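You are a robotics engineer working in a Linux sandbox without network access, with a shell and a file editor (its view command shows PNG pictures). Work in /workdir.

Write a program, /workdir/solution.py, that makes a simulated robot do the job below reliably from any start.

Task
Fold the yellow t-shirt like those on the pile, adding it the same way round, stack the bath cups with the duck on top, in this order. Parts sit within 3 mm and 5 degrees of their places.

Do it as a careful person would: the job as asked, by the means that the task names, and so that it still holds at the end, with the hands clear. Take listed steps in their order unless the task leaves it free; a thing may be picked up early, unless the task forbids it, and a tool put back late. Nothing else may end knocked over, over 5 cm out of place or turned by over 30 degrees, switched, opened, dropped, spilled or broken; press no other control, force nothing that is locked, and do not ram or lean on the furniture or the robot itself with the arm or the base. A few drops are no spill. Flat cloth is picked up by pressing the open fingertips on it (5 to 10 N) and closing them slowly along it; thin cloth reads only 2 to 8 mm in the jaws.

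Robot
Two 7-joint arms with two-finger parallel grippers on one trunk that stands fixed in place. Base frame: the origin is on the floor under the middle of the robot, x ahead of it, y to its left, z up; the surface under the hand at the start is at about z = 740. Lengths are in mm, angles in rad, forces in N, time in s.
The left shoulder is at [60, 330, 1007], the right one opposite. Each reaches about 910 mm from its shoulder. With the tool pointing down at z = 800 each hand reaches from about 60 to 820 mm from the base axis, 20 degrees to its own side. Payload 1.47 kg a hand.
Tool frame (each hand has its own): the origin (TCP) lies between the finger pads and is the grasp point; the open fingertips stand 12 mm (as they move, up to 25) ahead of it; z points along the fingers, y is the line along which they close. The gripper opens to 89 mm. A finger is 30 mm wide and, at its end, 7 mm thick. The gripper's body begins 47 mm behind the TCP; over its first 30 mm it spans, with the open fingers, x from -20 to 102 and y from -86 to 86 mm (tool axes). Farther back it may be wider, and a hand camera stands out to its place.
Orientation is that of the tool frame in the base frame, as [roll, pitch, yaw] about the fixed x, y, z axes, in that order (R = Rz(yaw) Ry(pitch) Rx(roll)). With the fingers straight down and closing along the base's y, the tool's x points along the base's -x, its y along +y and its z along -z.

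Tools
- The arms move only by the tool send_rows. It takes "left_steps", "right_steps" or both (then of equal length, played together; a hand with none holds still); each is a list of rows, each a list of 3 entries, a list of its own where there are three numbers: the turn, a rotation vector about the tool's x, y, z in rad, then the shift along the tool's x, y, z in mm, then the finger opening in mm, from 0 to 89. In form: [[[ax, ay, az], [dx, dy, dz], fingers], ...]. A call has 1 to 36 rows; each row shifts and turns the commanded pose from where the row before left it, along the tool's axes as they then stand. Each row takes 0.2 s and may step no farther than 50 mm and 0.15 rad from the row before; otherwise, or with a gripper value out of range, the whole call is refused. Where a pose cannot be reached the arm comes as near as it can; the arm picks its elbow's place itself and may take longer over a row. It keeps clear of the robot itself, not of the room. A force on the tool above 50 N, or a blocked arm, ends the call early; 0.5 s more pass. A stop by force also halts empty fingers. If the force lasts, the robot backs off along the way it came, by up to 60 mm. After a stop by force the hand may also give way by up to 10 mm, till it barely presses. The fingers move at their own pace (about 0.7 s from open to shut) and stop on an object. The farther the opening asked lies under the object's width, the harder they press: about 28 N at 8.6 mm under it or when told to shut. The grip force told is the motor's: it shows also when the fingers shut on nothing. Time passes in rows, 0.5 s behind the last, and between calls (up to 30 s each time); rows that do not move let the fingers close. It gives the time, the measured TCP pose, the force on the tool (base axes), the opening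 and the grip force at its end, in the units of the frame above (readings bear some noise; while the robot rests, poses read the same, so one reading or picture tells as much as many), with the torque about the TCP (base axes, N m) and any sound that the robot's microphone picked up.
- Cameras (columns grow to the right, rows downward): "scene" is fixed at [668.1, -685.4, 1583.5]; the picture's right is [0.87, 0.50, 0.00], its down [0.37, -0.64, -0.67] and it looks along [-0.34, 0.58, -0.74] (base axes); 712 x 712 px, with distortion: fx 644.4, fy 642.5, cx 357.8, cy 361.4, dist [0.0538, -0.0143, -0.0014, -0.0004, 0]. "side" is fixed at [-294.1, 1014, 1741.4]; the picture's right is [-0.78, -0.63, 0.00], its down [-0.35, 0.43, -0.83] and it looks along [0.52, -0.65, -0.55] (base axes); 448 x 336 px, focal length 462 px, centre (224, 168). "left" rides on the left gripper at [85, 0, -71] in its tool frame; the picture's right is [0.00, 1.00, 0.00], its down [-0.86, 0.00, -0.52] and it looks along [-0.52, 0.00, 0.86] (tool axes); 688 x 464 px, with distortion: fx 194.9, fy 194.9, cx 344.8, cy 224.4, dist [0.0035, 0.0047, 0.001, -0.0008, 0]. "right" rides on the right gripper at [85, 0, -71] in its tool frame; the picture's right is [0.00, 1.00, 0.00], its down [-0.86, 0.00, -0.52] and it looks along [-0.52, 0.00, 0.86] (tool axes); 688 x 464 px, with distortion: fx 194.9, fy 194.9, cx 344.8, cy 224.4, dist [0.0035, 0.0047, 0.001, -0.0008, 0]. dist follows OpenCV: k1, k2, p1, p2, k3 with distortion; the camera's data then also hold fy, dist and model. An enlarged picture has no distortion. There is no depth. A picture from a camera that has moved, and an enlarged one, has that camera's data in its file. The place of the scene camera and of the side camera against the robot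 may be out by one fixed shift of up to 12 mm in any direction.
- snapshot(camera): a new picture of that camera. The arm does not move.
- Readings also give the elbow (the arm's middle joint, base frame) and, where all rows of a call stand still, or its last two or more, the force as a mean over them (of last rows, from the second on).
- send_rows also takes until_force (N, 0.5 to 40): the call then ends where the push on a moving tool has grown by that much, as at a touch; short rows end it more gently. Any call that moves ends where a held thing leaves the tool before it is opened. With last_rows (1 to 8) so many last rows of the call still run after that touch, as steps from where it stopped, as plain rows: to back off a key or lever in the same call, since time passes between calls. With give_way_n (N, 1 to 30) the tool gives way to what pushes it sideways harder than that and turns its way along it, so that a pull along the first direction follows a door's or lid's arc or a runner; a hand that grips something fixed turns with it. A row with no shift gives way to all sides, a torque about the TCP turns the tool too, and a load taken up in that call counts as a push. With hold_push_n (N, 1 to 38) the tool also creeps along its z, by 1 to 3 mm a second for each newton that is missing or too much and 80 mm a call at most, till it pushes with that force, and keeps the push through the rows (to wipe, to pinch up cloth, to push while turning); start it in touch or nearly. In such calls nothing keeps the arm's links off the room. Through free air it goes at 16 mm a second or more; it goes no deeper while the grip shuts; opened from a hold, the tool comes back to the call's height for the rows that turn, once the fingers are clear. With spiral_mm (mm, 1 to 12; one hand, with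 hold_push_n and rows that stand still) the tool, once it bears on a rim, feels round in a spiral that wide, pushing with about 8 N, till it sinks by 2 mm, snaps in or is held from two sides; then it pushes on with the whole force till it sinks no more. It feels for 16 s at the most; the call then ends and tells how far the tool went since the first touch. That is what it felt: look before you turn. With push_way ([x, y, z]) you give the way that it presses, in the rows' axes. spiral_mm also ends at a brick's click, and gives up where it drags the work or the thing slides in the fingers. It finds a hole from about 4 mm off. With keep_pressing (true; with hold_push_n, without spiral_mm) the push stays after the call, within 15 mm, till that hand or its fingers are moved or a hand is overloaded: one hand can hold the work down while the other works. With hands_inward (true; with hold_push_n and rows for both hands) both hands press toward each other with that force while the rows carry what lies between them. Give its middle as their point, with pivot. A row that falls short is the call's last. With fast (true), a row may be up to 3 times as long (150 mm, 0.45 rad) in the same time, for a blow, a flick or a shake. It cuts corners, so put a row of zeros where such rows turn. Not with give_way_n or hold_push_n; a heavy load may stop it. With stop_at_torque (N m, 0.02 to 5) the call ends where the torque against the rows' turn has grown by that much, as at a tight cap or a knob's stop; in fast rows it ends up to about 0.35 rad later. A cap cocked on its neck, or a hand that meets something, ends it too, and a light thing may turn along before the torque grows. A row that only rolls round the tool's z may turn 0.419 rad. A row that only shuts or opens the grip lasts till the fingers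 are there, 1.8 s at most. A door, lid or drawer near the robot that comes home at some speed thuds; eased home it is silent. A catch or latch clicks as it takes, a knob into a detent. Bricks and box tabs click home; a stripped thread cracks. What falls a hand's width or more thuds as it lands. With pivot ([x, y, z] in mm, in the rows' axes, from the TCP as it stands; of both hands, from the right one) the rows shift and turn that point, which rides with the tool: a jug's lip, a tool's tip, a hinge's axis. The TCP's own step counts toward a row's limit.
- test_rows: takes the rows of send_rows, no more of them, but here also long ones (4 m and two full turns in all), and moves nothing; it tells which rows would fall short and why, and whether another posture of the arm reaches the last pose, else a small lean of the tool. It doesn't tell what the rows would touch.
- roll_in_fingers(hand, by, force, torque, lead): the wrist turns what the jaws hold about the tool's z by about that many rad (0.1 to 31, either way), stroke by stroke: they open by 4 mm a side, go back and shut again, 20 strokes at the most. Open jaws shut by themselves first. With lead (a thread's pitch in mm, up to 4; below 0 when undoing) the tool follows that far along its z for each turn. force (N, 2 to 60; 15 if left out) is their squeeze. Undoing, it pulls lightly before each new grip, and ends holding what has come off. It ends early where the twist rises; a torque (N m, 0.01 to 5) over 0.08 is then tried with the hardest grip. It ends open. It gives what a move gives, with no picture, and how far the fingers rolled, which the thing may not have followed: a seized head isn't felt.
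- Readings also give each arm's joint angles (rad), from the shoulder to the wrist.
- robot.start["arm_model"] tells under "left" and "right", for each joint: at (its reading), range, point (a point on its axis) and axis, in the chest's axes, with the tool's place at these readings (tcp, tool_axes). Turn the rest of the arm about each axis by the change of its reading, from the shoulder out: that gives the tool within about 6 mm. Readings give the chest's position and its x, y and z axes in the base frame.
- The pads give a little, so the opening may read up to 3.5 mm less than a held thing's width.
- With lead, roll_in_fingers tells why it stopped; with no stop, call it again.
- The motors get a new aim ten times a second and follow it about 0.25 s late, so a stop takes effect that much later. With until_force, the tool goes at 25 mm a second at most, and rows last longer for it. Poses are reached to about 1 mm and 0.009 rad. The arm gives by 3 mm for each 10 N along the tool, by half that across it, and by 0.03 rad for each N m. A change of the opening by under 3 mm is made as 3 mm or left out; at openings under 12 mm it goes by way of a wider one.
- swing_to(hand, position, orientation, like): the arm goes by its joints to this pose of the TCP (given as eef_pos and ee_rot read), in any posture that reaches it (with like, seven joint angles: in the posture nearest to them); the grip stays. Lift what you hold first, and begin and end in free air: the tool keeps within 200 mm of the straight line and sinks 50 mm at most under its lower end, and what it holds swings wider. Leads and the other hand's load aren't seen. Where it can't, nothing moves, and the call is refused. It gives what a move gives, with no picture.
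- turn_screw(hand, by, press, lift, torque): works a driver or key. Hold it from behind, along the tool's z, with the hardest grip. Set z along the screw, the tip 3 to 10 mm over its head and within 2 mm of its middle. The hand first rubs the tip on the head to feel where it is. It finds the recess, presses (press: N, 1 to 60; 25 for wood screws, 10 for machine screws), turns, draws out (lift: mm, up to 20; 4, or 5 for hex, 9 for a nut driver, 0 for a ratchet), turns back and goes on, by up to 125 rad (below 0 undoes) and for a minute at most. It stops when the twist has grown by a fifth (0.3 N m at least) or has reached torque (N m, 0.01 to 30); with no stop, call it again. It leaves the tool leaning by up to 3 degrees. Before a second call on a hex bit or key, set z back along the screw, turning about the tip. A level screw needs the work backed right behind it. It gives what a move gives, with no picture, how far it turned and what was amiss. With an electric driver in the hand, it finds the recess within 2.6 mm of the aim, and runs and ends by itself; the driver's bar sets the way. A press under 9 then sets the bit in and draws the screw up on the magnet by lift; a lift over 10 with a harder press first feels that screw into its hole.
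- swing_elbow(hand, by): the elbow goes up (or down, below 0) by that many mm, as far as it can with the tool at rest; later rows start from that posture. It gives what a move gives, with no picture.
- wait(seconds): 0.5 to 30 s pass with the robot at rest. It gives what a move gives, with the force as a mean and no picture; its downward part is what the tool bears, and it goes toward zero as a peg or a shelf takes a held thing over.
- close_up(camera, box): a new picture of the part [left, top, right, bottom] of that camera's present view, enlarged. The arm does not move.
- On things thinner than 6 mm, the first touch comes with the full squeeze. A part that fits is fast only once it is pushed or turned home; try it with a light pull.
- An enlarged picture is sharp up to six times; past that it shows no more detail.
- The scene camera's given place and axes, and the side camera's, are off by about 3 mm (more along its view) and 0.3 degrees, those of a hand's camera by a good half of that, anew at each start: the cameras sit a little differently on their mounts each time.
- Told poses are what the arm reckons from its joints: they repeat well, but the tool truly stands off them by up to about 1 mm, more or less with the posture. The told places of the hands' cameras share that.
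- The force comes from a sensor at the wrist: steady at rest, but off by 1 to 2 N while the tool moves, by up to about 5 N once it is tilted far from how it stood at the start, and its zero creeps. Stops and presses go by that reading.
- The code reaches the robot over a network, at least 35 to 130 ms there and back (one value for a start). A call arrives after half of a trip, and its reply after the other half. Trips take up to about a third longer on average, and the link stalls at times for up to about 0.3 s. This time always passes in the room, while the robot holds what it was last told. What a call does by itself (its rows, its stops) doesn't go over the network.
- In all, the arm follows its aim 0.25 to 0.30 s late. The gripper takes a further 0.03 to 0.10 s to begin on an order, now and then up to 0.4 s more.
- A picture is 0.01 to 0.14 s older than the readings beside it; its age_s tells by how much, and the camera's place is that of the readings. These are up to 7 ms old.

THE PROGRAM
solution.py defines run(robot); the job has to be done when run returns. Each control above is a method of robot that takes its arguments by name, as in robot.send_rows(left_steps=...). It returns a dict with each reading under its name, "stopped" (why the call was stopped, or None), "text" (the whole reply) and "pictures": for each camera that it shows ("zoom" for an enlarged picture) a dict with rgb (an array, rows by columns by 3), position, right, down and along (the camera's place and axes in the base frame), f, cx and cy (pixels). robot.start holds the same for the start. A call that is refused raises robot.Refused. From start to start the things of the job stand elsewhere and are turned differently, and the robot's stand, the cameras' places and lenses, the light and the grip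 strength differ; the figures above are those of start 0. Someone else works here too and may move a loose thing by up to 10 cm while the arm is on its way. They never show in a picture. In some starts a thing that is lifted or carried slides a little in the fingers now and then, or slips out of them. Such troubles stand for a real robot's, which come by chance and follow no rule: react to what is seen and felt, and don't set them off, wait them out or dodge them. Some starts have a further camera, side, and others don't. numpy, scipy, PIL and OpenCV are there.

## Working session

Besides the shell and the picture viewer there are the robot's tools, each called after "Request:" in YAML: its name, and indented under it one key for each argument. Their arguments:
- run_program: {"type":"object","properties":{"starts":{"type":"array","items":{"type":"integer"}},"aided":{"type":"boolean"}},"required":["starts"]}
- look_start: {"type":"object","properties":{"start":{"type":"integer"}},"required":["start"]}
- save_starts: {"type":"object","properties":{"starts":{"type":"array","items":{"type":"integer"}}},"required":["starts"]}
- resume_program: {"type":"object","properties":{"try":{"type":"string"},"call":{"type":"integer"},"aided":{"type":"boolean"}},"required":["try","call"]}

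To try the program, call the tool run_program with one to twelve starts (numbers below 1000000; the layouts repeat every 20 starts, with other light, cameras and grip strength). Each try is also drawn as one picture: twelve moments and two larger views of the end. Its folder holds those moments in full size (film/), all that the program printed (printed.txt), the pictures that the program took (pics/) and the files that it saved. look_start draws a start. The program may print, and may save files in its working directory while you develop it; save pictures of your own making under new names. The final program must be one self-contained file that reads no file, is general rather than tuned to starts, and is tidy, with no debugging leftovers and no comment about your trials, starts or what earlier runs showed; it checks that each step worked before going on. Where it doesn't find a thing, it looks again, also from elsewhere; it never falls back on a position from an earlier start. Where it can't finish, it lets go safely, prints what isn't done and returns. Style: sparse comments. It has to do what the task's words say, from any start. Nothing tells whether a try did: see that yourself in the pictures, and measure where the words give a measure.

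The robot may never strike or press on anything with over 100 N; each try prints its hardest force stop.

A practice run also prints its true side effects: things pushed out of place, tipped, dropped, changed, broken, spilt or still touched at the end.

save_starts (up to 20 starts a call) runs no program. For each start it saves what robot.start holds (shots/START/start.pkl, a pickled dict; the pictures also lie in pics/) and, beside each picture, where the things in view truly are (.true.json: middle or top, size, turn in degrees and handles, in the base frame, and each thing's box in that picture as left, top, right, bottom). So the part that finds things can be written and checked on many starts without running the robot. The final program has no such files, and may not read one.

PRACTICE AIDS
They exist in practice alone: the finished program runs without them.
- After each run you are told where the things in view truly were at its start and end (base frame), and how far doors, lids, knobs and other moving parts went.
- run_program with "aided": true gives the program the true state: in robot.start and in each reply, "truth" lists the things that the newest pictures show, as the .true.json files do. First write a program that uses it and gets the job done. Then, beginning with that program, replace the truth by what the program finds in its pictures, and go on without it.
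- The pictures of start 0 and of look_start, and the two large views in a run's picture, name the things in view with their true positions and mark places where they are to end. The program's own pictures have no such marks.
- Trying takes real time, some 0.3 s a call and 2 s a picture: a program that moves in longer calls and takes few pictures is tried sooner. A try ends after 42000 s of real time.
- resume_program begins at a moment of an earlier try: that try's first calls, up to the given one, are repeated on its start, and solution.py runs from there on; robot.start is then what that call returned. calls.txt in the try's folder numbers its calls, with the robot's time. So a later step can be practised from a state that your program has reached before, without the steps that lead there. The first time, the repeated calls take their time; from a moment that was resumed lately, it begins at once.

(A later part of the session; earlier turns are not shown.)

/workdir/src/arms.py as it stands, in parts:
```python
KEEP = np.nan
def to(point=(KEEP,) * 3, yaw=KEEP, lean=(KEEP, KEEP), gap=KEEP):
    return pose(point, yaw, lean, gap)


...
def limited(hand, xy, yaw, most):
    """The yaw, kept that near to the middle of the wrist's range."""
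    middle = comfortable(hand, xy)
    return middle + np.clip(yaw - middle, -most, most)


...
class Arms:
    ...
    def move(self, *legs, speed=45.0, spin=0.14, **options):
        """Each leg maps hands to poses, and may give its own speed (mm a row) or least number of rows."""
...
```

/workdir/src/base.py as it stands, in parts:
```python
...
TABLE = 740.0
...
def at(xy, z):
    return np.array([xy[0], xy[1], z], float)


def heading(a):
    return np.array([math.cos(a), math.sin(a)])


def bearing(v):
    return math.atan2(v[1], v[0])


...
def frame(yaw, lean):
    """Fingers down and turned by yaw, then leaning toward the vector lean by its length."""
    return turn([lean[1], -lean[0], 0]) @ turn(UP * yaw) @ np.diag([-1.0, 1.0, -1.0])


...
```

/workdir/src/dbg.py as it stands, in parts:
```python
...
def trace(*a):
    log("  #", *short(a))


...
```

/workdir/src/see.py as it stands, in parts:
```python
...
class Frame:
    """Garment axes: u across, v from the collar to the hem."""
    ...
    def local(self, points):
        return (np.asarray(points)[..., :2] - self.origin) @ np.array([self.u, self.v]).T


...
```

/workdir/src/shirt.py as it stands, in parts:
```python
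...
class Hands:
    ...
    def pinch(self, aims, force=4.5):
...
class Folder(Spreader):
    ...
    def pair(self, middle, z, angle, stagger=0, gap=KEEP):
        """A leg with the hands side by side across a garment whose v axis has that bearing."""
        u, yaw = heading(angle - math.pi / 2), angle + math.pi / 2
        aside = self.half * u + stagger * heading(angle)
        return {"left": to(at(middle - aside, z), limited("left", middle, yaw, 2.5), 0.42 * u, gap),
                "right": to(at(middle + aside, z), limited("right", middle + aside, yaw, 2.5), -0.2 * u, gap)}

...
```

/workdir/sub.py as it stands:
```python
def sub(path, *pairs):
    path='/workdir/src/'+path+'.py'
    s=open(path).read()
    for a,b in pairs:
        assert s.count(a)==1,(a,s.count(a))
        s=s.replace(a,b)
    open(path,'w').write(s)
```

```bash
cd /workdir && cat src/base.py src/arms.py src/see.py
```

```text
import math

import cv2
import numpy as np
from scipy import ndimage
from scipy.spatial.transform import Rotation

HANDS = ("left", "right")
TABLE = 740.0
TIP = 25.0
SHOULDER = {"left": np.array([60.0, 330.0]), "right": np.array([60.0, -330.0])}
UP = np.array([0.0, 0.0, 1.0])


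class Trouble(Exception):
    """A step did not work."""


def unit(v):
    v = np.asarray(v, float)
    return v / max(np.linalg.norm(v), 1e-9)


def at(xy, z):
    return np.array([xy[0], xy[1], z], float)


def heading(a):
    return np.array([math.cos(a), math.sin(a)])


def bearing(v):
    return math.atan2(v[1], v[0])


def wrap(a, period=2 * math.pi):
    return (a + period / 2) % period - period / 2


def turn(v):
    return Rotation.from_rotvec(v).as_matrix()


def rotvec(R):
    return Rotation.from_matrix(R).as_rotvec()


def frame(yaw, lean):
    """Fingers down and turned by yaw, then leaning toward the vector lean by its length."""
    return turn([lean[1], -lean[0], 0]) @ turn(UP * yaw) @ np.diag([-1.0, 1.0, -1.0])


def pose(point, yaw, lean=(0, 0), gap=None):
    """Fingertip point, yaw, lean and opening as one vector; nan keeps the present value."""
    return np.array([*point, yaw, *lean, gap], float)


class View:
    """A picture with its camera."""

    def __init__(self, pic):
        self.rgb = np.asarray(pic["rgb"])
        self.origin = np.array(pic["position"], float)
        self.axes = np.array([unit(pic[k]) for k in ("right", "down", "along")])
        self.K = np.array([[pic["f"], 0, pic["cx"]], [0, pic.get("fy", pic["f"]), pic["cy"]], [0, 0, 1.0]])
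        self.dist = np.array(pic.get("dist", np.zeros(5)), float)

    def pixels(self, points):
        c = (np.asarray(points, float) - self.origin) @ self.axes.T
        z = np.maximum(c[..., 2], 1e-3)
        x, y = np.clip(c[..., 0] / z, -3, 3), np.clip(c[..., 1] / z, -3, 3)
        k1, k2, p1, p2, k3 = self.dist
        r2 = x * x + y * y
        g = 1 + r2 * (k1 + r2 * (k2 + r2 * k3))
        u = x * g + 2 * p1 * x * y + p2 * (r2 + 2 * x * x)
        v = y * g + p1 * (r2 + 2 * y * y) + 2 * p2 * x * y
        return np.stack([self.K[0, 0] * u + self.K[0, 2], self.K[1, 1] * v + self.K[1, 2]], -1)

    def rays(self, pixels):
        n = cv2.undistortPoints(np.asarray(pixels, float).reshape(-1, 1, 2), self.K, self.dist)[:, 0]
        return np.c_[n, np.ones(len(n))] @ self.axes

    def on_level(self, pixels, z):
        d = self.rays(pixels)
        return self.origin + d * ((z - self.origin[2]) / d[:, 2:])

    def sample(self, points, image=None):
        uv = self.pixels(points).astype(np.float32)
        return cv2.remap(self.rgb if image is None else image, uv[..., 0], uv[..., 1], cv2.INTER_LINEAR)


KEEP = np.nan


def to(point=(KEEP,) * 3, yaw=KEEP, lean=(KEEP, KEEP), gap=KEEP):
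    return pose(point, yaw, lean, gap)


def outward(hand, xy):
    return bearing(np.asarray(xy[:2]) - SHOULDER[hand])


def comfortable(hand, xy):
    """The yaw at the middle of the wrist's range."""
    return outward(hand, xy) + math.pi


def easy_yaw(hand, xy, yaw, period=math.pi):
    middle = comfortable(hand, xy)
    return middle + wrap(yaw - middle, period)


def limited(hand, xy, yaw, most):
    """The yaw, kept that near to the middle of the wrist's range."""
    middle = comfortable(hand, xy)
    return middle + np.clip(yaw - middle, -most, most)


def within_reach(hand, s, way=None):
    """The pose, leaning outward just as far as the arm needs to get there."""
    s = s.copy()
    shoulder = at(SHOULDER[hand], 1007)
    for _ in range(130):
        axis = frame(s[3], s[4:6])[:, 2]
        d = s[:3] - 272 * axis - shoulder
        along = d @ axis
        if math.hypot(along, np.linalg.norm(d - along * axis) - 76) < 637:
            break
        s[4:6] += 0.01 * (heading(outward(hand, s)) if way is None else way)
    return s


class Arms:
    """Keeps the latest readings and turns poses into rows."""

    def __init__(self, robot):
        self.robot = robot
        self.state = dict(robot.start)
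        self.mounts = {h: self.mount(h) for h in HANDS}
        self.jaws = {h: 0.0 if self.state[h + "_grasp_force"] > 5 else min(89.0, self.opening(h)) for h in HANDS}

    def note(self, reply):
        self.state.update(reply)
        return reply

    def rot(self, hand):
        return Rotation.from_euler("xyz", self.state[hand + "_ee_rot"]).as_matrix()

    def tip(self, hand):
        return np.array(self.state[hand + "_eef_pos"], float) + TIP * self.rot(hand)[:, 2]

    def force(self, hand):
        return np.array(self.state[hand + "_wrist_force"], float)

    def opening(self, hand):
        return float(self.state[hand + "_opening"])

    def pose(self, hand):
        R = self.rot(hand)
        lean = unit(R[:2, 2]) * math.acos(np.clip(-R[2, 2], -1, 1))
        yaw = bearing(-(turn([-lean[1], lean[0], 0]) @ R)[:, 0])
        wrist = self.state[hand + "_joint angles"][6] * (1 if hand == "left" else -1)
        near = outward(hand, self.tip(hand)) + math.pi + wrist
        return pose(self.tip(hand), near + wrap(yaw - near), lean, self.jaws[hand])

    def rows(self, hand, track):
        p, R = np.array(self.state[hand + "_eef_pos"], float), self.rot(hand)
        rows = []
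        for s in track:
            S = frame(s[3], s[4:6])
            q = s[:3] - TIP * S[:, 2]
            rows.append([rotvec(R.T @ S).tolist(), (R.T @ (q - p)).tolist(), float(np.clip(s[6], 0, 89))])
            p, R = q, S
        return rows

    def move(self, *legs, speed=45.0, spin=0.14, **options):
        """Each leg maps hands to poses, and may give its own speed (mm a row) or least number of rows."""
        hands = [h for h in HANDS if any(h in leg for leg in legs)]
        now = {h: self.pose(h) for h in hands}
        tracks = {h: [] for h in hands}
        for leg in legs:
            goal = {h: within_reach(h, np.where(np.isnan(leg[h]), now[h], leg[h])) if h in leg else now[h] for h in hands}
            step = {h: goal[h] - now[h] for h in hands}
            count = leg.get("rows", 1)
            for d in step.values():
                angle = math.hypot(d[3], np.linalg.norm(d[4:6])) + 0.3 * min(abs(d[3]), np.linalg.norm(d[4:6]))
                far = np.linalg.norm(d[:3]) + TIP * np.linalg.norm(d[4:6])
                count = max(count, math.ceil(far / leg.get("speed", speed)), math.ceil(angle / spin))
            for h in hands:
                tracks[h] += [now[h] + step[h] * (i + 1) / count for i in range(count)]
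                now[h] = tracks[h][-1]
        rows = {h + "_steps": self.rows(h, tracks[h]) for h in hands}
        self.jaws.update({h: now[h][6] for h in hands})
        for i in range(0, len(tracks[hands[0]]), 36):
            reply = self.note(self.robot.send_rows(**{k: r[i:i + 36] for k, r in rows.items()}, **options))
            self.arrived = all(np.linalg.norm(self.tip(h) - tracks[h][i:i + 36][-1][:3]) < 8 for h in hands)
            if reply["stopped"] or not self.arrived:
                break
        return reply

    def raised(self, z):
        """A leg that lifts both hands to at least that height, and parts them if they are close."""
        span = (self.tip("left") - self.tip("right"))[:2]
        away = unit(span) * max(0, 190 - np.linalg.norm(span)) / 2
        return {h: to(at(self.tip(h)[:2] + s * away, max(self.tip(h)[2], z))) for h, s in zip(HANDS, (1, -1))}

    def go(self, hand, *poses, **options):
        return self.move(*({hand: p} for p in poses), **options)

    def grip(self, gap, *hands, rows=1, **options):
        self.jaws.update({h: gap for h in hands})
        steps = {h + "_steps": [[[0, 0, 0], [0, 0, 0], gap]] * rows for h in hands}
        return self.note(self.robot.send_rows(**steps, **options))

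    def wait(self, seconds):
        return self.note(self.robot.wait(seconds=seconds))

    def mount(self, hand):
        view = View(self.state["pictures"].get(hand) or self.robot.snapshot(camera=hand)["pictures"][hand])
        R = self.rot(hand)
        return view, (view.origin - self.tip(hand)) @ R, view.axes @ R

    def look(self, hand, points=None):
        """A picture from a hand's camera, enlarged to the given points."""
        if points is None:
            return View(self.note(self.robot.snapshot(camera=hand))["pictures"][hand])
        view, origin, axes = self.mounts[hand]
        view.origin, view.axes = self.tip(hand) + self.rot(hand) @ origin, axes @ self.rot(hand).T
        px = np.clip(view.pixels(points), 0, np.array(view.rgb.shape[1::-1]) - 1)
        box = [int(v) for v in (*px.min(0), *px.max(0))]
        if min(box[2] - box[0], box[3] - box[1]) < 24:
            return self.look(hand)
        return View(self.note(self.robot.close_up(camera=hand, box=box))["pictures"]["zoom"])


def square(middle, half, z):
    return np.array([at(np.add(middle, np.multiply(half, (i, j))), z) for i in (-1, 1) for j in (-1, 1)])


class Plan:
    """A picture spread on a level, with x along the columns and y along the rows."""

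    def __init__(self, view, low, high, z, step):
        self.low, self.step = np.array(low, float), step
        xs, ys = np.arange(low[0], high[0], step), np.arange(low[1], high[1], step)
        self.grid = np.stack(np.broadcast_arrays(xs[None], ys[:, None], z), -1)
        rgb = cv2.GaussianBlur(view.sample(self.grid).astype(np.float32), (0, 0), 0.6)
        self.r, self.g, self.b = np.moveaxis(rgb, -1, 0)

    def yellow(self):
        warm, blue = (self.g > 0.68 * self.r) & (self.g < 1.05 * self.r) & (self.g > 25), self.b / (self.g + 1e-3)
        sure = warm & (blue < 0.54)
        return warm & (blue < 1.32 * np.median(blue[sure])) if sure.any() else sure

    def pink(self):
        return (self.r * self.b > 1.03 * self.g ** 2) & (self.r > 1.2 * self.g) & (self.r < 1.8 * self.g)

    def blue(self):
        return (self.b > 1.15 * self.r) & (self.b > 40)

    def points(self, mask):
        return self.grid[mask][:, :2]

    def outline(self, mask):
        lines, _ = cv2.findContours(mask.astype(np.uint8), cv2.RETR_EXTERNAL, cv2.CHAIN_APPROX_NONE)
        return self.low + self.step * max(lines, key=len)[:, 0].astype(float)

    def patch(self, colour):
        core = largest(ndimage.binary_opening(colour, iterations=2))
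        return ndimage.binary_dilation(core, iterations=4, mask=colour)

    def hull(self, mask):
        filled = np.zeros(mask.shape, np.uint8)
        if mask.any():
            cv2.fillConvexPoly(filled, cv2.convexHull(cv2.findNonZero(mask.astype(np.uint8))), 1)
        return filled > 0


def largest(mask):
    labels, count = ndimage.label(mask)
    if not count:
        return mask
    return labels == 1 + np.argmax(np.bincount(labels.ravel())[1:])


class Frame:
    """Garment axes: u across, v from the collar to the hem."""

    def __init__(self, origin, v):
        self.origin, self.v = np.array(origin, float), unit(v)
        self.u = np.array([self.v[1], -self.v[0]])

    def __call__(self, u, v):
        return self.origin + np.multiply.outer(u, self.u) + np.multiply.outer(v, self.v)

    def local(self, points):
        return (np.asarray(points)[..., :2] - self.origin) @ np.array([self.u, self.v]).T


HALF = np.array([(0, 15), (39, 0), (50, 14), (106, 40), (204, 98), (161, 161), (126, 146), (120, 341)], float)
PATTERN = np.vstack([HALF, HALF[:0:-1] * (-1, 1)])
CORNERS = {"hem": (HALF[7], unit((1, 1))), "sleeve": (HALF[4], unit((1, -0.15)))}
CENTRE = 180.0
FOLDED = np.array([163.0, 178.0])
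PILE_TOP = TABLE + 60


def beyond(polygon, normal, offset):
    """The part of a polygon that lies past a line."""
    d = polygon @ normal - offset
    out = []
    for i in range(len(d)):
        if (d[i - 1] > 0) != (d[i] > 0):
            out.append(polygon[i] + (polygon[i - 1] - polygon[i]) * d[i] / (d[i] - d[i - 1]))
        if d[i] > 0:
            out.append(polygon[i])
    return np.array(out).reshape(-1, 2)


def mirrored(points, normal, offset):
    return points - 2 * np.multiply.outer(points @ normal - offset, normal)


class Lie:
    """The pattern placed on the table and folded once: centre, turn, and the fold's bearing and distance."""

    def __init__(self, p):
        self.p = np.array(p, float)
        self.frame = Frame(self.p[:2] - CENTRE * heading(p[2]), heading(p[2]))
        self.normal = heading(p[3])
        self.offset = self.p[:2] @ self.normal + p[4]
        self.flat = p[4] > 500

    def parts(self):
        whole = self.frame(*PATTERN.T)
        flap = mirrored(beyond(whole, self.normal, self.offset), self.normal, self.offset)
        return beyond(whole, -self.normal, -self.offset), flap


class Cloth:
    """The yellow shirt as seen from above."""

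    def __init__(self, view, z=TABLE + 6, region=((270, -742), (800, -90))):
        plan = self.plan = Plan(view, *region, z, 2.0)
        cloth, blue, blueness = plan.patch(plan.yellow()), plan.blue(), plan.b * plan.g / (plan.r + 1) ** 2
        mat = np.median(blueness[blue]) if blue.any() else 1.7
        self.motif = ndimage.binary_opening(blue & (blueness > 1.25 * mat)) & plan.hull(cloth)
        self.mask = ndimage.binary_fill_holes(largest(cloth | ndimage.binary_dilation(self.motif, iterations=2)))
        self.motif &= self.mask
        self.area = self.mask.sum() * 4.0
        if self.area < 4000:
            raise Trouble("the yellow shirt is not in view")
        self.edge = self.plan.outline(self.mask)
        self.middle = self.plan.points(self.mask).mean(0)
        self.shows_print = self.motif.sum() * 4.0 > 300

    def fullness(self, points, radius=30):
        """How much of a disc round each point is cloth."""
        k = int(radius / self.plan.step)
        disc = cv2.getStructuringElement(cv2.MORPH_ELLIPSE, (2 * k + 1,) * 2).astype(np.float32)
        share = cv2.filter2D(self.mask.astype(np.float32), -1, disc / disc.sum(), borderType=cv2.BORDER_CONSTANT)
        at_px = np.rint((np.atleast_2d(points) - self.plan.low) / self.plan.step).astype(int)
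        return share[at_px[:, 1], at_px[:, 0]]

    def inward(self, point, radius=35):
        inside = self.plan.points(self.mask)
        return unit(inside[np.linalg.norm(inside - point, axis=1) < radius].mean(0) - point)

    def extreme(self, way, near=None, radius=40):
        edge = self.edge if near is None else self.edge[np.linalg.norm(self.edge - near, axis=1) < radius]
        if not len(edge):
            return None
        reach = edge @ way
        rim = edge[reach > reach.max() - 2.5]
        return rim[np.argmin(np.linalg.norm(rim - np.median(rim, 0), axis=1))]

    def match(self, lie):
        drawn = np.zeros(self.mask.shape, np.uint8)
        for part in lie.parts():
            if len(part) > 2:
                cv2.fillPoly(drawn, [np.rint((part - self.plan.low) / self.plan.step * 8).astype(np.int32)], 1, shift=3)
        common = np.count_nonzero(drawn & self.mask)
        return common / (np.count_nonzero(drawn) + self.area / 4 - common)

    def polish(self, p, free):
        p, best = np.array(p, float), self.match(Lie(p))
        moves = np.diag([1, 1, 0.006, 0.006, 1])[:free]
        if free == 5:
            moves = np.vstack([moves, [*heading(p[3]), 0, 0, -1]])
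        for size in (12, 6, 3, 1.5):
            for _ in range(8):
                before = best
                for move in np.vstack([moves, -moves]) * size:
                    score = self.match(Lie(p + move))
                    if score > best:
                        p, best = p + move, score
                if best == before:
                    break
        return best, Lie(p)

    def flat_fit(self):
        tries = [[*self.middle, a, 0, 999] for a in np.arange(0, 2 * math.pi, 0.15)]
        return self.polish(max(tries, key=lambda p: self.match(Lie(p))), 3)

    def folded_fit(self):
        """Tries each long straight edge as the fold."""
        hull = cv2.approxPolyDP(cv2.convexHull(self.edge.astype(np.float32)), 6, True)[:, 0].astype(float)
        sides = sorted(zip(hull, np.roll(hull, 1, 0)), key=lambda s: -np.linalg.norm(s[0] - s[1]))[:5]
        step, half = 8.0, 30
        inside, tries = self.plan.points(self.mask), []
        for a, b in sides:
            normal = unit([b[1] - a[1], a[0] - b[0]])
            normal *= np.sign(normal @ (a - self.middle))
            both = np.vstack([inside, mirrored(inside, normal, a @ normal)])
            low = both.min(0) - 15 * step
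            cells = np.rint((both - low) / step).astype(int)
            field = np.zeros(np.maximum(cells.max(0)[::-1] + 16, 2 * half + 2), np.float32)
            field[cells[:, 1], cells[:, 0]] = 1
            for angle in np.arange(0, 2 * math.pi, 0.1):
                stamp = np.zeros((2 * half + 1,) * 2, np.float32)
                shape = Lie([0, 0, angle, 0, 999]).frame(*PATTERN.T)
                cv2.fillPoly(stamp, [np.rint((shape / step + half) * 8).astype(np.int32)], 1, shift=3)
                centre = low + step * (np.array(cv2.minMaxLoc(cv2.matchTemplate(field, stamp, cv2.TM_CCORR))[3]) + half)
                if (a - centre) @ normal < 0:
                    centre, angle = mirrored(centre, normal, a @ normal), bearing(mirrored(heading(angle), normal, 0))
                tries.append([*centre, angle, bearing(normal), (a - centre) @ normal])
        chosen = []
        for p in sorted(tries, key=lambda p: -self.match(Lie(p))):
            if len(chosen) < 6 and all(abs(wrap(p[2] - q[2])) + abs(wrap(p[3] - q[3])) > 0.35 for q in chosen):
                chosen.append(p)
        return max((self.polish(p, 5) for p in chosen), key=lambda fit: fit[0])

    def fit(self):
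        """How well and how the pattern lies; None for a shirt that is bunched up."""
        if self.area < 52000:
            return 0, None
        flat, folded = self.flat_fit(), self.folded_fit()
        if self.area > 70000 and flat[0] > 0.8:
            return flat
        return folded if folded[0] > 0.87 else (0, None)

    def corner(self, lie, name, side):
        """Where to pinch that corner and how far it is from the pattern's; None if it does not lie free."""
        uv, way = (a * (side, 1) for a in CORNERS[name])
        guess, axes = lie.frame(*uv), np.array([lie.frame.u, lie.frame.v])
        past = guess @ lie.normal - lie.offset
        if past > 30:
            guess, axes = mirrored(guess, lie.normal, lie.offset), mirrored(axes, lie.normal, 0)
        other = lie.parts()[0 if past > 0 else 1].astype(np.float32)
        if abs(past) > 35 and len(other) > 2 and cv2.pointPolygonTest(other, tuple(guess - 12 * way @ axes), False) > 0:
            return None
        found = self.extreme(way @ axes, guess, 70 if lie.flat else 45)
        if found is None or self.fullness(found)[0] > (0.5 if lie.flat else 0.43):
            return None
        return found - 15 * way @ axes, np.linalg.norm(found - guess)


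class Box:
    """The tightest rectangle round an outline, with its v axis near a given bearing."""

    def __init__(self, edge, rough, trim):
        def spans(a):
            return np.percentile(Frame((0, 0), heading(a)).local(edge), (trim, 100 - trim), axis=0)

        self.angle = min(rough + np.arange(-0.5, 0.5, 0.01), key=lambda a: np.ptp(spans(a), axis=0).prod())
        self.middle = Frame((0, 0), heading(self.angle))(*spans(self.angle).mean(0))
        self.size = np.ptp(spans(self.angle), axis=0)
        self.frame = Frame(self.middle, heading(self.angle))


class Pile(Box):
    """The top shirt of the pile, with v from its collar to its fold."""

    def __init__(self, view):
        plan = Plan(view, (290, -420), (860, 160), PILE_TOP, 1.5)
        mask = plan.hull(plan.patch(plan.pink()))
        motif = largest(plan.blue() & ndimage.binary_erosion(mask, iterations=3))
        if not 0.7 < mask.sum() * 2.25 / FOLDED.prod() < 1.1 or motif.sum() < 100:
            raise Trouble("the pile is not in view")
        super().__init__(plan.outline(mask), bearing(plan.points(motif).mean(0) - plan.points(mask).mean(0)), 3)
        self.motif = self.frame.local(plan.points(motif).mean(0))

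    def gap(self, points):
        """How far points lie outside the pile."""
        return np.linalg.norm(np.maximum(abs(self.frame.local(points)) - FOLDED / 2 - 6, 0), axis=-1)

    def solid(self):
        """Points round the pile as it is with one more shirt on it."""
        rim = np.array([(u, v) for u in np.linspace(-1, 1, 9) for v in np.linspace(-1, 1, 9) if max(abs(u), abs(v)) == 1])
        return np.vstack([np.c_[self.frame(*(rim * (FOLDED / 2 + wider)).T), np.full(len(rim), z)]
                          for wider, z in ((12, TABLE + 10), (12, TABLE + 45), (10, PILE_TOP + 15), (0, PILE_TOP + 35))])
```

```bash
cd /workdir && cat src/toysee.py src/toys.py src/main.py src/e.py src/f.py; cat /tmp/t.py; cat digest.sh
```

```text
class Toy:
    def __init__(self, name, hue, radius, height=33.0, spread=20, least=0.3):
        self.name, self.radius, self.height = name, radius, height
        self.hue, self.spread, self.least = math.radians(hue), math.radians(spread), least


CUPS = [Toy("red cup", -11, 32, least=0.5), Toy("orange cup", -55, 29, spread=15, least=0.62), Toy("green cup", -128, 26),
        Toy("teal cup", 187, 23), Toy("blue cup", 126, 20), Toy("purple cup", 48, 17)]
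DUCK = Toy("duck", -83, 16.5, 41.0, 12, 0.75)
DUCK_PARTS = [((0, 0, 9.75), (21.5, 16.5, 12)), ((8, 0, 29.5), (10.25,) * 3), ((-18.75, 0, 20.75), (6.5, 5.25, 4))]
PITCH = 30.0
WOOD = np.array([0.21, -0.33])


def chroma(view):
    log = np.log(cv2.GaussianBlur(view.rgb.astype(np.float32), (0, 0), 1.0) + 4)
    return log[..., ::2] - log[..., 1:2]


def coloured(view, toy, cast):
    c = chroma(view) - cast
    return (abs(wrap(np.arctan2(c[..., 1], c[..., 0]) - toy.hue)) < toy.spread) & (np.linalg.norm(c, axis=-1) > toy.least)


def silhouette(view, *solids):
    drawn = np.zeros(view.rgb.shape[:2], np.uint8)
    for points in solids:
        cv2.fillConvexPoly(drawn, cv2.convexHull(np.rint(view.pixels(points) * 16).astype(np.int32)), 1, shift=4)
    return drawn > 0


def climb(score, p, moves, sizes):
    """Steps along the moves for as long as the score rises."""
    p = np.array(p, float)
    best = score(p)
    for size in sizes:
        for _ in range(10):
            before = best
            for move in np.vstack([moves, -moves]) * size:
                value = score(p + move)
                if value > best:
                    p, best = p + move, value
            if best == before:
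                break
    return best, p


def circle(radius, z, count=72):
    a = np.linspace(0, 2 * math.pi, count, endpoint=False)
    return np.c_[radius * np.cos(a), radius * np.sin(a), np.full(count, z)]


def fit_cup(view, cup, foot, span=7.0, hinge=None):
    """The middle of a cup's rim from its edges, its tilt about the hinge, and how well it fits."""
    r, eye = cup.radius, view.origin - foot
    rings = [circle(r, 0), circle(r, 29.6), circle(r - 5.4, 30), circle(r - 6.6, 33)]
    rings[0] = rings[0][rings[0] @ eye > r * (r + 12)]
    rings[2:] = [ring[ring @ (eye * (1, 1, 0)) > r * (r - 55)] for ring in rings[2:]]
    points = np.vstack(rings)
    normals = points * (1, 1, 0) / np.linalg.norm(points[:, :2], axis=1, keepdims=True)
    ray = unit(eye - PITCH * UP)
    side = unit(np.cross(ray, view.axes[1]))
    moves = np.c_[np.array([side, np.cross(ray, side), 3 * ray]), np.zeros(3)]
    tone, scale = np.sqrt(view.rgb.astype(np.float32)), view.K[0, 0] / np.linalg.norm(eye)

    def scorer(width):
        image = cv2.GaussianBlur(tone, (0, 0), max(0.9, 0.7 * width * scale))
        pairs = np.array([points + width * normals, points - width * normals]) - 20 * UP

        def score(p):
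            tilted = pairs if hinge is None else pairs @ turn(hinge * p[3]).T
            outer, inner = view.sample(tilted + 20 * UP + p[:3], image)
            return np.sqrt(np.linalg.norm(outer - inner, axis=-1) + 0.05).mean()
        return score

    coarse, fine, steps = scorer(0.6), scorer(0.25), np.arange(-span, span + 0.1, 0.8)
    grid = [np.r_[foot, 0] + (i, j, k) @ moves for i in (steps if hinge is None else (-1.6, 0, 1.6)) for j in steps
            for k in ((0,) if hinge is None else (-2, -1, 0, 1, 2, 3))]
    if hinge is not None:
        moves = np.vstack([moves, [0, 0, 0, 0.04]])
    starts = sorted(grid, key=coarse)[-6:]
    best, p = max((climb(fine, climb(coarse, s, moves, (0.6, 0.3))[1], moves, (0.3, 0.15, 0.06)) for s in starts), key=lambda f: f[0])
    beside = np.mean([fine(p + 2.5 * m) for m in (*moves[:2], *-moves[:2])])
    middle = p[:3] + 20 * UP
    return middle - 20 * (UP if hinge is None else turn(hinge * p[3]) @ UP), p[3], best / beside


def duck_solids(foot, angle):
    ball = np.vstack([circle(math.cos(a), math.sin(a), 20) for a in np.linspace(-1.3, 1.3, 9)])
    return [foot + (middle + ball * radii) @ turn(UP * angle).T for middle, radii in DUCK_PARTS]


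def fit_duck(view, cast, foot, angle=None, moves=np.diag([1, 1, 0, 0.04])[[0, 1, 3]]):
    """The middle of the duck's underside, the way it faces, and how well it fits."""
    seen = coloured(view, DUCK, cast) & silhouette(view, circle(45, 0) + foot, circle(45, 45) + foot)
    clear = seen | (view.rgb.max(-1) > 0.4 * np.median(view.rgb[seen][:, 0] if seen.any() else 0))

    def score(p):
        drawn = silhouette(view, *duck_solids(p[:3], p[3])) & clear
        return np.count_nonzero(drawn & seen) / max(np.count_nonzero(drawn | seen), 1)

    angles = np.arange(0, 2 * math.pi, math.pi / 4) if angle is None else [angle]
    rough = max((climb(score, [*foot, a], moves, (6, 3)) for a in angles), key=lambda f: f[0])[1]
    best, p = climb(score, rough, moves, (2, 1, 0.4, 0.2))
    return p[:3], p[3], best


TOY_AREA = np.array([(300, -110), (860, 300)])
LOOKOUTS = [pose((560, 200, 1000), 1.5 * math.pi, (0, -0.3)), pose((640, 130, 1040), math.pi),
            pose((470, 60, 1010), 0.5 * math.pi, (0, 0.2)), pose((400, 200, 1000), 1.25 * math.pi, (0.3, -0.3))]
HOLD = 8.0
CAMERA_BIAS = 0.7


def hand_clearance(points, s):
    """The least distance from points to the hand, taken as a few boxes behind its fingertips."""
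    half = s[6] / 2
    boxes = np.array([((-15, -half - 12, -35), (15, half + 12, 0)), ((-18, -half - 30, -72), (18, half + 30, -35)),
                      ((-22, -57 - half * 0.66, -110), (22, 57 + half * 0.66, -72)), ((0, -30, -140), (108, 30, -68)),
                      ((-64, -45, -260), (64, 45, -102))])
    local = ((points - s[:3]) @ frame(s[3], s[4:6]))[:, None]
    out = np.maximum(boxes[:, 0] - local, local - boxes[:, 1])
    return (np.linalg.norm(np.maximum(out, 0), axis=-1) + np.minimum(out.max(-1), 0)).min()


class Stacker:
    """Stacks the cups by size on the largest, with the duck on top."""

    def __init__(self, arms, pile):
        self.arms, self.pile = arms, pile
        self.cast, self.places, self.tower, self.axis = 0, {}, None, None
        self.level = 1
        self.taken_from = None
        self.random = np.random.default_rng(2)

    def top(self):
        return TABLE + PITCH * self.level + 3

    def travel(self, goal, z=0):
        A = self.arms
        z = max(z or PILE_TOP + 75, self.top() + (26 if self.taken_from is not None else 55))
        over = goal.copy()
        over[2] = max(z, goal[2])
        A.go("left", to(at(A.tip("left"), max(z, A.tip("left")[2]))), over, goal)
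        if not A.arrived:
            raise Trouble("the left hand did not get there: %s" % (A.state["stopped"] or "out of reach"))

    def spot(self, view, toy, z, hidden):
        """Where the toy's colour lies at that height, if anywhere."""
        plan = Plan(view, *TOY_AREA, z, 2.0)
        seen = view.sample(plan.grid, (coloured(view, toy, self.cast) & ~hidden).astype(np.float32))
        disc = cv2.getStructuringElement(cv2.MORPH_ELLIPSE, (int(toy.radius + 3) | 1,) * 2).astype(np.float32)
        share = cv2.GaussianBlur(cv2.filter2D(seen, -1, disc / disc.sum(), borderType=cv2.BORDER_CONSTANT), (0, 0), 2)
        return plan.points(share > share.max() - 0.04).mean(0) if share.max() > 0.42 else None

    def survey(self, wanted, first):
        """Finds the tower and the loose toys, looking from one place after another."""
        self.places = {}
        for i in range(len(LOOKOUTS)):
            self.travel(np.r_[LOOKOUTS[(first + i) % len(LOOKOUTS)][:6], 89])
            view = self.arms.look("left", square(TOY_AREA.mean(0), np.ptp(TOY_AREA, axis=0) / 2, TABLE))
            wood = view.sample(Plan(view, (330, 60), (800, 260), TABLE, 10).grid, chroma(view)).reshape(-1, 2)
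            self.cast = np.median(wood[wood.any(1)], 0) - WOOD
            hidden = silhouette(view, self.pile.solid())
            for toy in CUPS[self.level - 1:] + [DUCK]:
                xy = self.spot(view, toy, self.top() - 15 if toy is CUPS[self.level - 1] else TABLE + 17, hidden)
                if xy is not None:
                    self.places.setdefault(toy, xy)
            trace("survey", {t.name: p for t, p in self.places.items()})
            if len(self.places) == len(CUPS) - self.level + 2:
                break
        for toy in (CUPS[self.level - 1], wanted):
            if toy not in self.places:
                raise Trouble("the %s is not in view" % toy.name)
        seen = self.places.pop(CUPS[self.level - 1])
        if self.tower is None or np.linalg.norm(seen - self.tower) > 24:
            self.tower = seen

    def obstacles(self, toy, foot):
        tower = [circle(cup.radius, TABLE + PITCH * i + z, 16) + at(self.tower, 0)
                 for i, cup in enumerate(CUPS[:self.level]) for z in (15, 33)]
        others = [circle(t.radius + (6 if t is DUCK else 2), TABLE + z, 16) + at(xy, 0)
                  for t, xy in self.places.items() if t is not toy for z in (15, t.height)]
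        return np.vstack([self.pile.solid(), *others, *(tower if foot[2] < TABLE + 15 else [])])

    def grasp(self, toy, foot, facing=None, luck=0):
        """The pose for taking the toy that keeps best clear of everything else."""
        points, found = self.obstacles(toy, foot), []
        for off in np.arange(-2.5, 2.51, 0.125):
            yaw = comfortable("left", foot) + off
            askew = 0 if facing is None else abs(wrap(yaw - facing, math.pi))
            for lean in (0, 0.15, 0.3, 0.45, 0.6, 0.8, -0.15, -0.3):
                s = pose(foot + HOLD * UP, yaw, -lean * heading(yaw), 2 * toy.radius + 16 + 10 * askew)
                if askew < 0.65 and np.allclose(within_reach("left", s), s):
                    room = min(hand_clearance(points, s), 15)
                    found.append((room - 9 * abs(lean) - 0.8 * abs(off) - 14 * askew + luck * self.random.random(), room, s))
        if not found or max(found, key=lambda f: f[0])[1] < -3:
            raise Trouble("there is no room to take the %s" % toy.name)
        trace("grasp", max(found, key=lambda f: f[0]))
        return max(found, key=lambda f: f[0])[2]

    def measure(self, toy, foot, held=False, span=14):
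        """The middle of the toy's underside near that place, and the duck's heading or a held cup's tilt."""
        A = self.arms
        for wider in (0, 13):
            view = A.look("left", np.vstack([circle(toy.radius + 14 + wider, z) + foot for z in (-5, toy.height + 3)]))
            if toy is DUCK:
                free = np.diag([1, 1, 1, 0.04])[[0, 1, 2, 3] if held else [0, 1, 3]]
                found, angle, match = fit_duck(view, self.cast, foot, None, free)
            else:
                found, angle, match = fit_cup(view, toy, foot, (10 if held else span) + wider, A.rot("left")[:, 1] if held else None)
            trace("measure", toy.name, held, found.round(1).astype(str), angle, match)
            if match > (0.72 if toy is DUCK else 1.8):
                return found, angle
        raise Trouble("the %s is not as expected" % toy.name)

    def check_hold(self, toy):
        A = self.arms
        if A.state["left_grasp_force"] < 3 or abs(A.opening("left") - 2 * toy.radius - 1) > 4.5:
            self.taken_from = None
            raise Trouble("the %s is not in the fingers" % toy.name)

    def pick(self, toy, foot, luck):
        A, level = self.arms, foot[2]
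        s = self.grasp(toy, foot, None, luck)
        self.travel(s + np.r_[0, 0, toy.height + 20, np.zeros(4)])
        foot, angle = self.measure(toy, foot)
        if toy is DUCK:
            s = self.grasp(toy, at(foot, level), angle, luck)
            self.travel(s + np.r_[0, 0, toy.height + 20, np.zeros(4)])
            foot, angle = self.measure(toy, foot)
        A.go("left", to(at(foot, level + toy.height + 8)))
        A.go("left", to(at(foot, level + HOLD)), until_force=5)
        if A.state["stopped"]:
            raise Trouble("something is under the fingers")
        A.grip(2 * toy.radius - 6, "left", rows=2)
        self.taken_from = A.pose("left")
        self.check_hold(toy)

    def place(self, toy):
        """Sets the held toy on the tower; returns where it is if it does not sit right."""
        A, under = self.arms, CUPS[self.level - 1]
        start = A.pose("left")
        yaw = comfortable("left", self.tower) - 0.5
        lean = start[4:6] @ heading(start[3]) * heading(yaw)
        hover = self.tower + 64 * heading(yaw)
        low = self.pile.gap(np.linspace(start[:2], hover, 12)).min() > 50
        for offsets in ([(0, 0), (1.3, 0), (-1.3, 0)], [(0, 0), (0, 1.3), (0, -1.3)], [(0, 0), (2.2, 0), (-2.2, 0)]):
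            self.travel(to(at(hover, self.top() + 28), yaw, lean), TABLE + 62 if low else 0)
            self.check_hold(toy)
            base, _ = self.measure(under, at(self.tower, self.top() - 33))
            self.tower, error = base[:2], base[2] - (self.top() - 33)
            if abs(error) > 6:
                raise Trouble("the tower is not as it was")
            foot, angle = self.measure(toy, A.tip("left") + (error - HOLD) * UP, held=True)
            if toy is not DUCK and abs(angle) > 0.07:
                raise Trouble("the %s has turned in the fingers" % toy.name)
            if self.axis is None or np.linalg.norm(self.axis - self.tower) > 5:
                self.axis = self.tower
            seat = base + (33 if toy is DUCK else PITCH) * UP
            back = self.axis - self.tower
            back = unit(back) * min(np.linalg.norm(back), 1.5 if toy is DUCK else 0.8)
            goal = A.tip("left") + seat - foot + at(back - CAMERA_BIAS * heading(yaw), 0)
            for offset in offsets:
                aim = goal + at(Frame((0, 0), heading(yaw))(*offset[::-1]), 0)
                A.go("left", to(at(aim, max(A.tip("left")[2], aim[2] + 8))), to(aim + 8 * UP), speed=30)
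                A.go("left", to(aim - (7 if toy is DUCK else 4) * UP), until_force=4, speed=3)
                self.check_hold(toy)
                trace("seat", A.tip("left") - goal, A.state["stopped"] is not None)
                if A.tip("left")[2] < goal[2] + (1.3 if toy is not DUCK else 5):
                    return self.release(toy, seat)
                A.go("left", to(A.tip("left") + 8 * UP))
        raise Trouble("the %s does not go on" % toy.name)

    def release(self, toy, seat):
        A = self.arms
        A.grip(2 * toy.radius + 18, "left", rows=2)
        self.taken_from = None
        A.go("left", to(A.tip("left") + (toy.height + 20) * UP), speed=30)
        foot, _ = self.measure(toy, seat, span=7)
        trace("off", foot - seat)
        if np.linalg.norm((foot - seat)[:2]) > 2.5 or foot[2] - seat[2] > 1.6:
            return at(foot, self.top() - (0 if toy is DUCK else 3))
        return None

    def let_go(self):
        """Puts a held toy back on the table where it was found, and opens the hand."""
        A = self.arms
        if self.taken_from is not None:
            s = self.taken_from.copy()
            if s[2] > TABLE + 20:
                s[:2] = self.free_place()
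                s[2] = TABLE + HOLD
            try:
                self.travel(s + np.r_[0, 0, 45, np.zeros(4)])
                A.go("left", to(s[:3] - 3 * UP), until_force=4)
            except Trouble:
                pass
            self.taken_from = None
        A.grip(min(89, max(A.jaws["left"], A.opening("left") + 16)), "left", rows=2)

    def free_place(self):
        spots = np.array([(x, y) for x in range(370, 660, 20) for y in range(60, 230, 20)], float)
        room = [self.pile.gap(spots) + 30, np.linalg.norm(spots - self.tower, axis=1) - 40]
        return spots[np.argmax(np.min(room + [np.linalg.norm(spots - xy, axis=1) for xy in self.places.values()], 0))]

    def add(self, toy):
        astray, last = None, None
        for attempt in range(7):
            try:
                if astray is None:
                    self.survey(toy, attempt // 2)
                self.pick(toy, at(self.places[toy], TABLE) if astray is None else astray, 2.0 * attempt)
                astray = self.place(toy)
                if astray is None:
                    return
            except Trouble as trouble:
                trace("trouble", trouble)
                astray, last = None, trouble
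                self.let_go()
        raise Trouble("the %s is not on the tower (%s)" % (toy.name, last or "it does not sit right"))

    def build(self):
        for cup in CUPS[1:]:
            self.add(cup)
            self.level += 1
        self.add(DUCK)


def stand_clear(arms):
    arms.move(arms.raised(1040))
    arms.move({"left": to((360, 260, 1060), lean=(0, 0)), "right": to(REST["right"], lean=(0, 0))})


def run(robot):
    arms = Arms(robot)
    worker = folder = Folder(arms)
    undone = "the shirt is not folded on the pile and the cups are not stacked"
    try:
        folder.fold()
        arms.go("right", to(REST["right"], math.pi))
        worker, undone = Stacker(arms, folder.pile), "the cups and the duck are not all stacked"
        worker.build()
    except (Trouble, robot.Refused) as trouble:
        print("Not done: %s: %s" % (undone, trouble))
        worker.let_go()
    stand_clear(arms)


ROUNDS, MISSES = 12, 1
spy(Hands, "pinch")
spy(Spreader, "lay_out")
_flatten = Folder.flatten
def flatten(self):
    if self.lays:
        raise Trouble("practice stop")
    _flatten(self)
Folder.flatten = flatten


def outline_at(cloth, F, vs=(50, 110, 170, 230, 290, 325)):
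    e = F.local(cloth.edge)
    return [[round(x) for x in (e[abs(e[:, 1] - v) < 4, 0].min(), e[abs(e[:, 1] - v) < 4, 0].max())] for v in vs if (abs(e[:, 1] - v) < 4).any()]


_survey = Hands.survey
def survey(self):
    c = _survey(self)
    tell_shirt(self.arms)
    t = shirt_truth(self.arms)
    if t and getattr(self, "lie", None):
        angle = self.lie.p[2]
        F = Frame(np.array(t["neck"][:2]) - 15 * heading(angle), heading(angle))
        trace("outline", outline_at(c, F), F.local(np.array(t["own_corners"])))
    return c
Hands.survey = survey
import sys; sys.path.insert(0,'/workdir')
from orth import *
exec(open('/workdir/src/see.py').read())
ims=[];labs=[]
for d in ['025_start11','029_start11']+[os.path.basename(x) for x in sorted(glob.glob('/workdir/runs/03[02]_*'))]:
    if 'on pile' not in open(f'/workdir/runs/{d}/log.txt').read(): continue
    vs=[p for k,p in shirt_views(d)]
    pile=None
    for p in vs[::-1]:
        j=json.load(open(p[:-4]+'.json'))
        try: pile=Pile(load(p)); 
        except Trouble: continue
        if abs(j['position'][1]-pile.middle[1])<15: break
    m=pile.middle; v=load(vs[-1])
    c=Cloth(v,PILE_TOP+10,(m-200,m+200))
    box=Box(c.edge,pile.angle,8); e=box.frame.local(c.edge)
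    lo,hi=e[:,1].min(),e[:,1].max()
    vv=np.arange(lo+36,hi-14,4.0); res=[]
    for s in (-1,1):
        prof=np.array([(s*e[abs(e[:,1]-x)<3,0]).max() for x in vv])
        line=np.linspace(prof[:2].mean(),prof[-2:].mean(),len(prof))
        k=np.polyfit(vv,prof,1); r=prof-np.polyval(k,vv)
        res+=[(round((prof-line).max()), round(prof.max()-np.percentile(prof,15)), round(np.ptp(r)))]
    print(d[1:].replace('start',''),res, 'w',round(np.ptp(e[:,0])))
    P=pile.frame; g=np.stack(np.broadcast_arrays(np.arange(115,-115,-1.0)[None],np.arange(-115,115,1.0)[:,None]),-1)
    ims.append(v.sample(np.concatenate([P(g[...,0],g[...,1]),np.full((230,230,1),810.0)],-1)).copy()); labs.append(d[1:].replace('start',''))
    cv2.rectangle(ims[-1],(115-81,115-89),(115+81,115+89),(255,0,0),1)
sheet(ims,cols=7,w=220,labels=labs)
#!/bin/bash
cd /workdir; for d in runs/$1_*; do echo "== ${d#runs/} $(tail -1 $d/calls.txt | cut -d' ' -f2)s"; grep -E "#|NOT ARR|STOP" $d/log.txt | grep -vE "measure|# survey|grasp|seat|# off|outline|far end|stretched|drift|# side" | sed -E 's/  # //; s/, / /g; s/ f\[[^]]*\]//g; s/^spread ([0-9.]+) (None|\[[^]]*\]) ([0-9]+)[0-9]{3} (.)[a-z]+.*/\3\4/; s/^flat\? ([0-9.]+) .* ([0-9]+)[0-9]{3}$/?\2/; s/^box \[[^]]*\]/box/; s/ False$//' | cut -c1-120 | tr '\n' '|'; echo; done
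```

```bash
cd /workdir && cp src/shirt.py src/shirt_032.py && python3 - <<'EOF'
from sub import sub
sub('shirt',
("""        lines, rise = ((84, 100), 15) if side > 0 else ((84, 92), 19)
        for (hand, xy), line in zip(places.items(), lines):
            r = max(15, side * F.local(xy)[0] - line)
""",
"""        edge = F.local(cloth.edge)
        folded = np.clip(np.percentile(edge[abs(edge[:, 1] - 80) < 30, 0], 85), 68, 88)
        trace("folded", folded)
        lines, rise = ((72, 95), 15) if side > 0 else ((80, 57 + folded / 2), 19)
        for (hand, xy), line, least in zip(places.items(), lines, (100, 190)):
            u = side * F.local(xy)[0]
            r = max(15, (u + max(u, least)) / 2 - line)
"""),
("""    def pair(self, middle, z, angle, stagger=0, gap=KEEP):
        \"\"\"A leg with the hands side by side across a garment whose v axis has that bearing.\"\"\"
        u, yaw = heading(angle - math.pi / 2), angle + math.pi / 2
        aside = self.half * u + stagger * heading(angle)
        return {"left": to(at(middle - aside, z), limited("left", middle, yaw, 2.5), 0.42 * u, gap),
                "right": to(at(middle + aside, z), limited("right", middle + aside, yaw, 2.5), -0.2 * u, gap)}
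""",
"""    def pair(self, middle, z, angle, stagger=0, gap=KEEP, wider=0):
        \"\"\"A leg with the hands side by side across a garment whose v axis has that bearing.\"\"\"
        u, yaw = heading(angle - math.pi / 2), angle + math.pi / 2
        aside, lean = (self.half + wider) * u + stagger * heading(angle), 0.01 * (59 - self.half)
        return {"left": to(at(middle - aside, z), limited("left", middle, yaw, 2.5), (0.42 + lean) * u, gap),
                "right": to(at(middle + aside, z), limited("right", middle + aside, yaw, 2.5), -(0.2 + lean) * u, gap)}
"""),
("""        self.pinch(self.pair(middle, TABLE, box.angle, stagger, gap), 5)
""",
"""        self.arms.move(self.pair(middle, TABLE + 150, box.angle, stagger, gap, 45))
        self.pinch(self.pair(middle, TABLE, box.angle, stagger, gap), 5)
"""),
("""        out = (abs(box.frame.local(cloth.edge)) - box.size / 2).max()
""",
"""        out = max((abs(box.frame.local(cloth.edge)) - box.size / 2).max(), box.bulge(cloth.edge))
"""),
("self.lie, self.lays, self.half = None, 0, 61", "self.lie, self.lays, self.half = None, 0, 59"),
)
sub('see',
("""        self.frame = Frame(self.middle, heading(self.angle))

""",
"""        self.frame = Frame(self.middle, heading(self.angle))

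    def bulge(self, edge):
        \"\"\"How far either side of the outline stands out from the line between its ends.\"\"\"
        u, v = self.frame.local(edge).T
        sides = np.array([(-u[near].min(), u[near].max()) for near in abs(v - np.arange(v.min() + 36, v.max() - 14, 4)[:, None]) < 3])
        return (sides - np.linspace(sides[:2].mean(0), sides[-2:].mean(0), len(sides))).max()

"""))
EOF
grep -n "outline" runs/032_start3/log.txt | head; grep -n "# side" runs/032_start3/log.txt
```

```text
30:  # outline [[-154, 136], [-203, 199], [-136, 127], [-134, 125], [-134, 123], [-129, 113]] [[-124, 343], [107, 343], [197, 92], [-209, 83]]
34:  # outline [[-153, 84], [-202, 85], [-132, 85], [-132, 81], [-130, 70], [-126, 61]] [[-123, 345], [13, 327], [-6.79, 99], [-208, 84]]
38:  # outline [[-74, 88], [-76, 91], [-75, 94], [-75, 92], [-71, 84], [-65, 75]] [[-48, 345], [26, 324], [-4.75, 99], [31, 95]]
44:  # outline [[-74, 88], [-73, 94], [-76, 95]] [[-34, -5.99], [45, 9.07], [-2.36, 101], [35, 96]]
31:  # side 1 0.94 [515, -369, 1.75, 0.0, 999] [[[588, -200], 7.91], [[715, -409], 4.05]]
35:  # side -1 0.95 [515, -366, 1.79, 0.27, 88] [[[387, -230], 17], [[348, -485], 0.36]]
```

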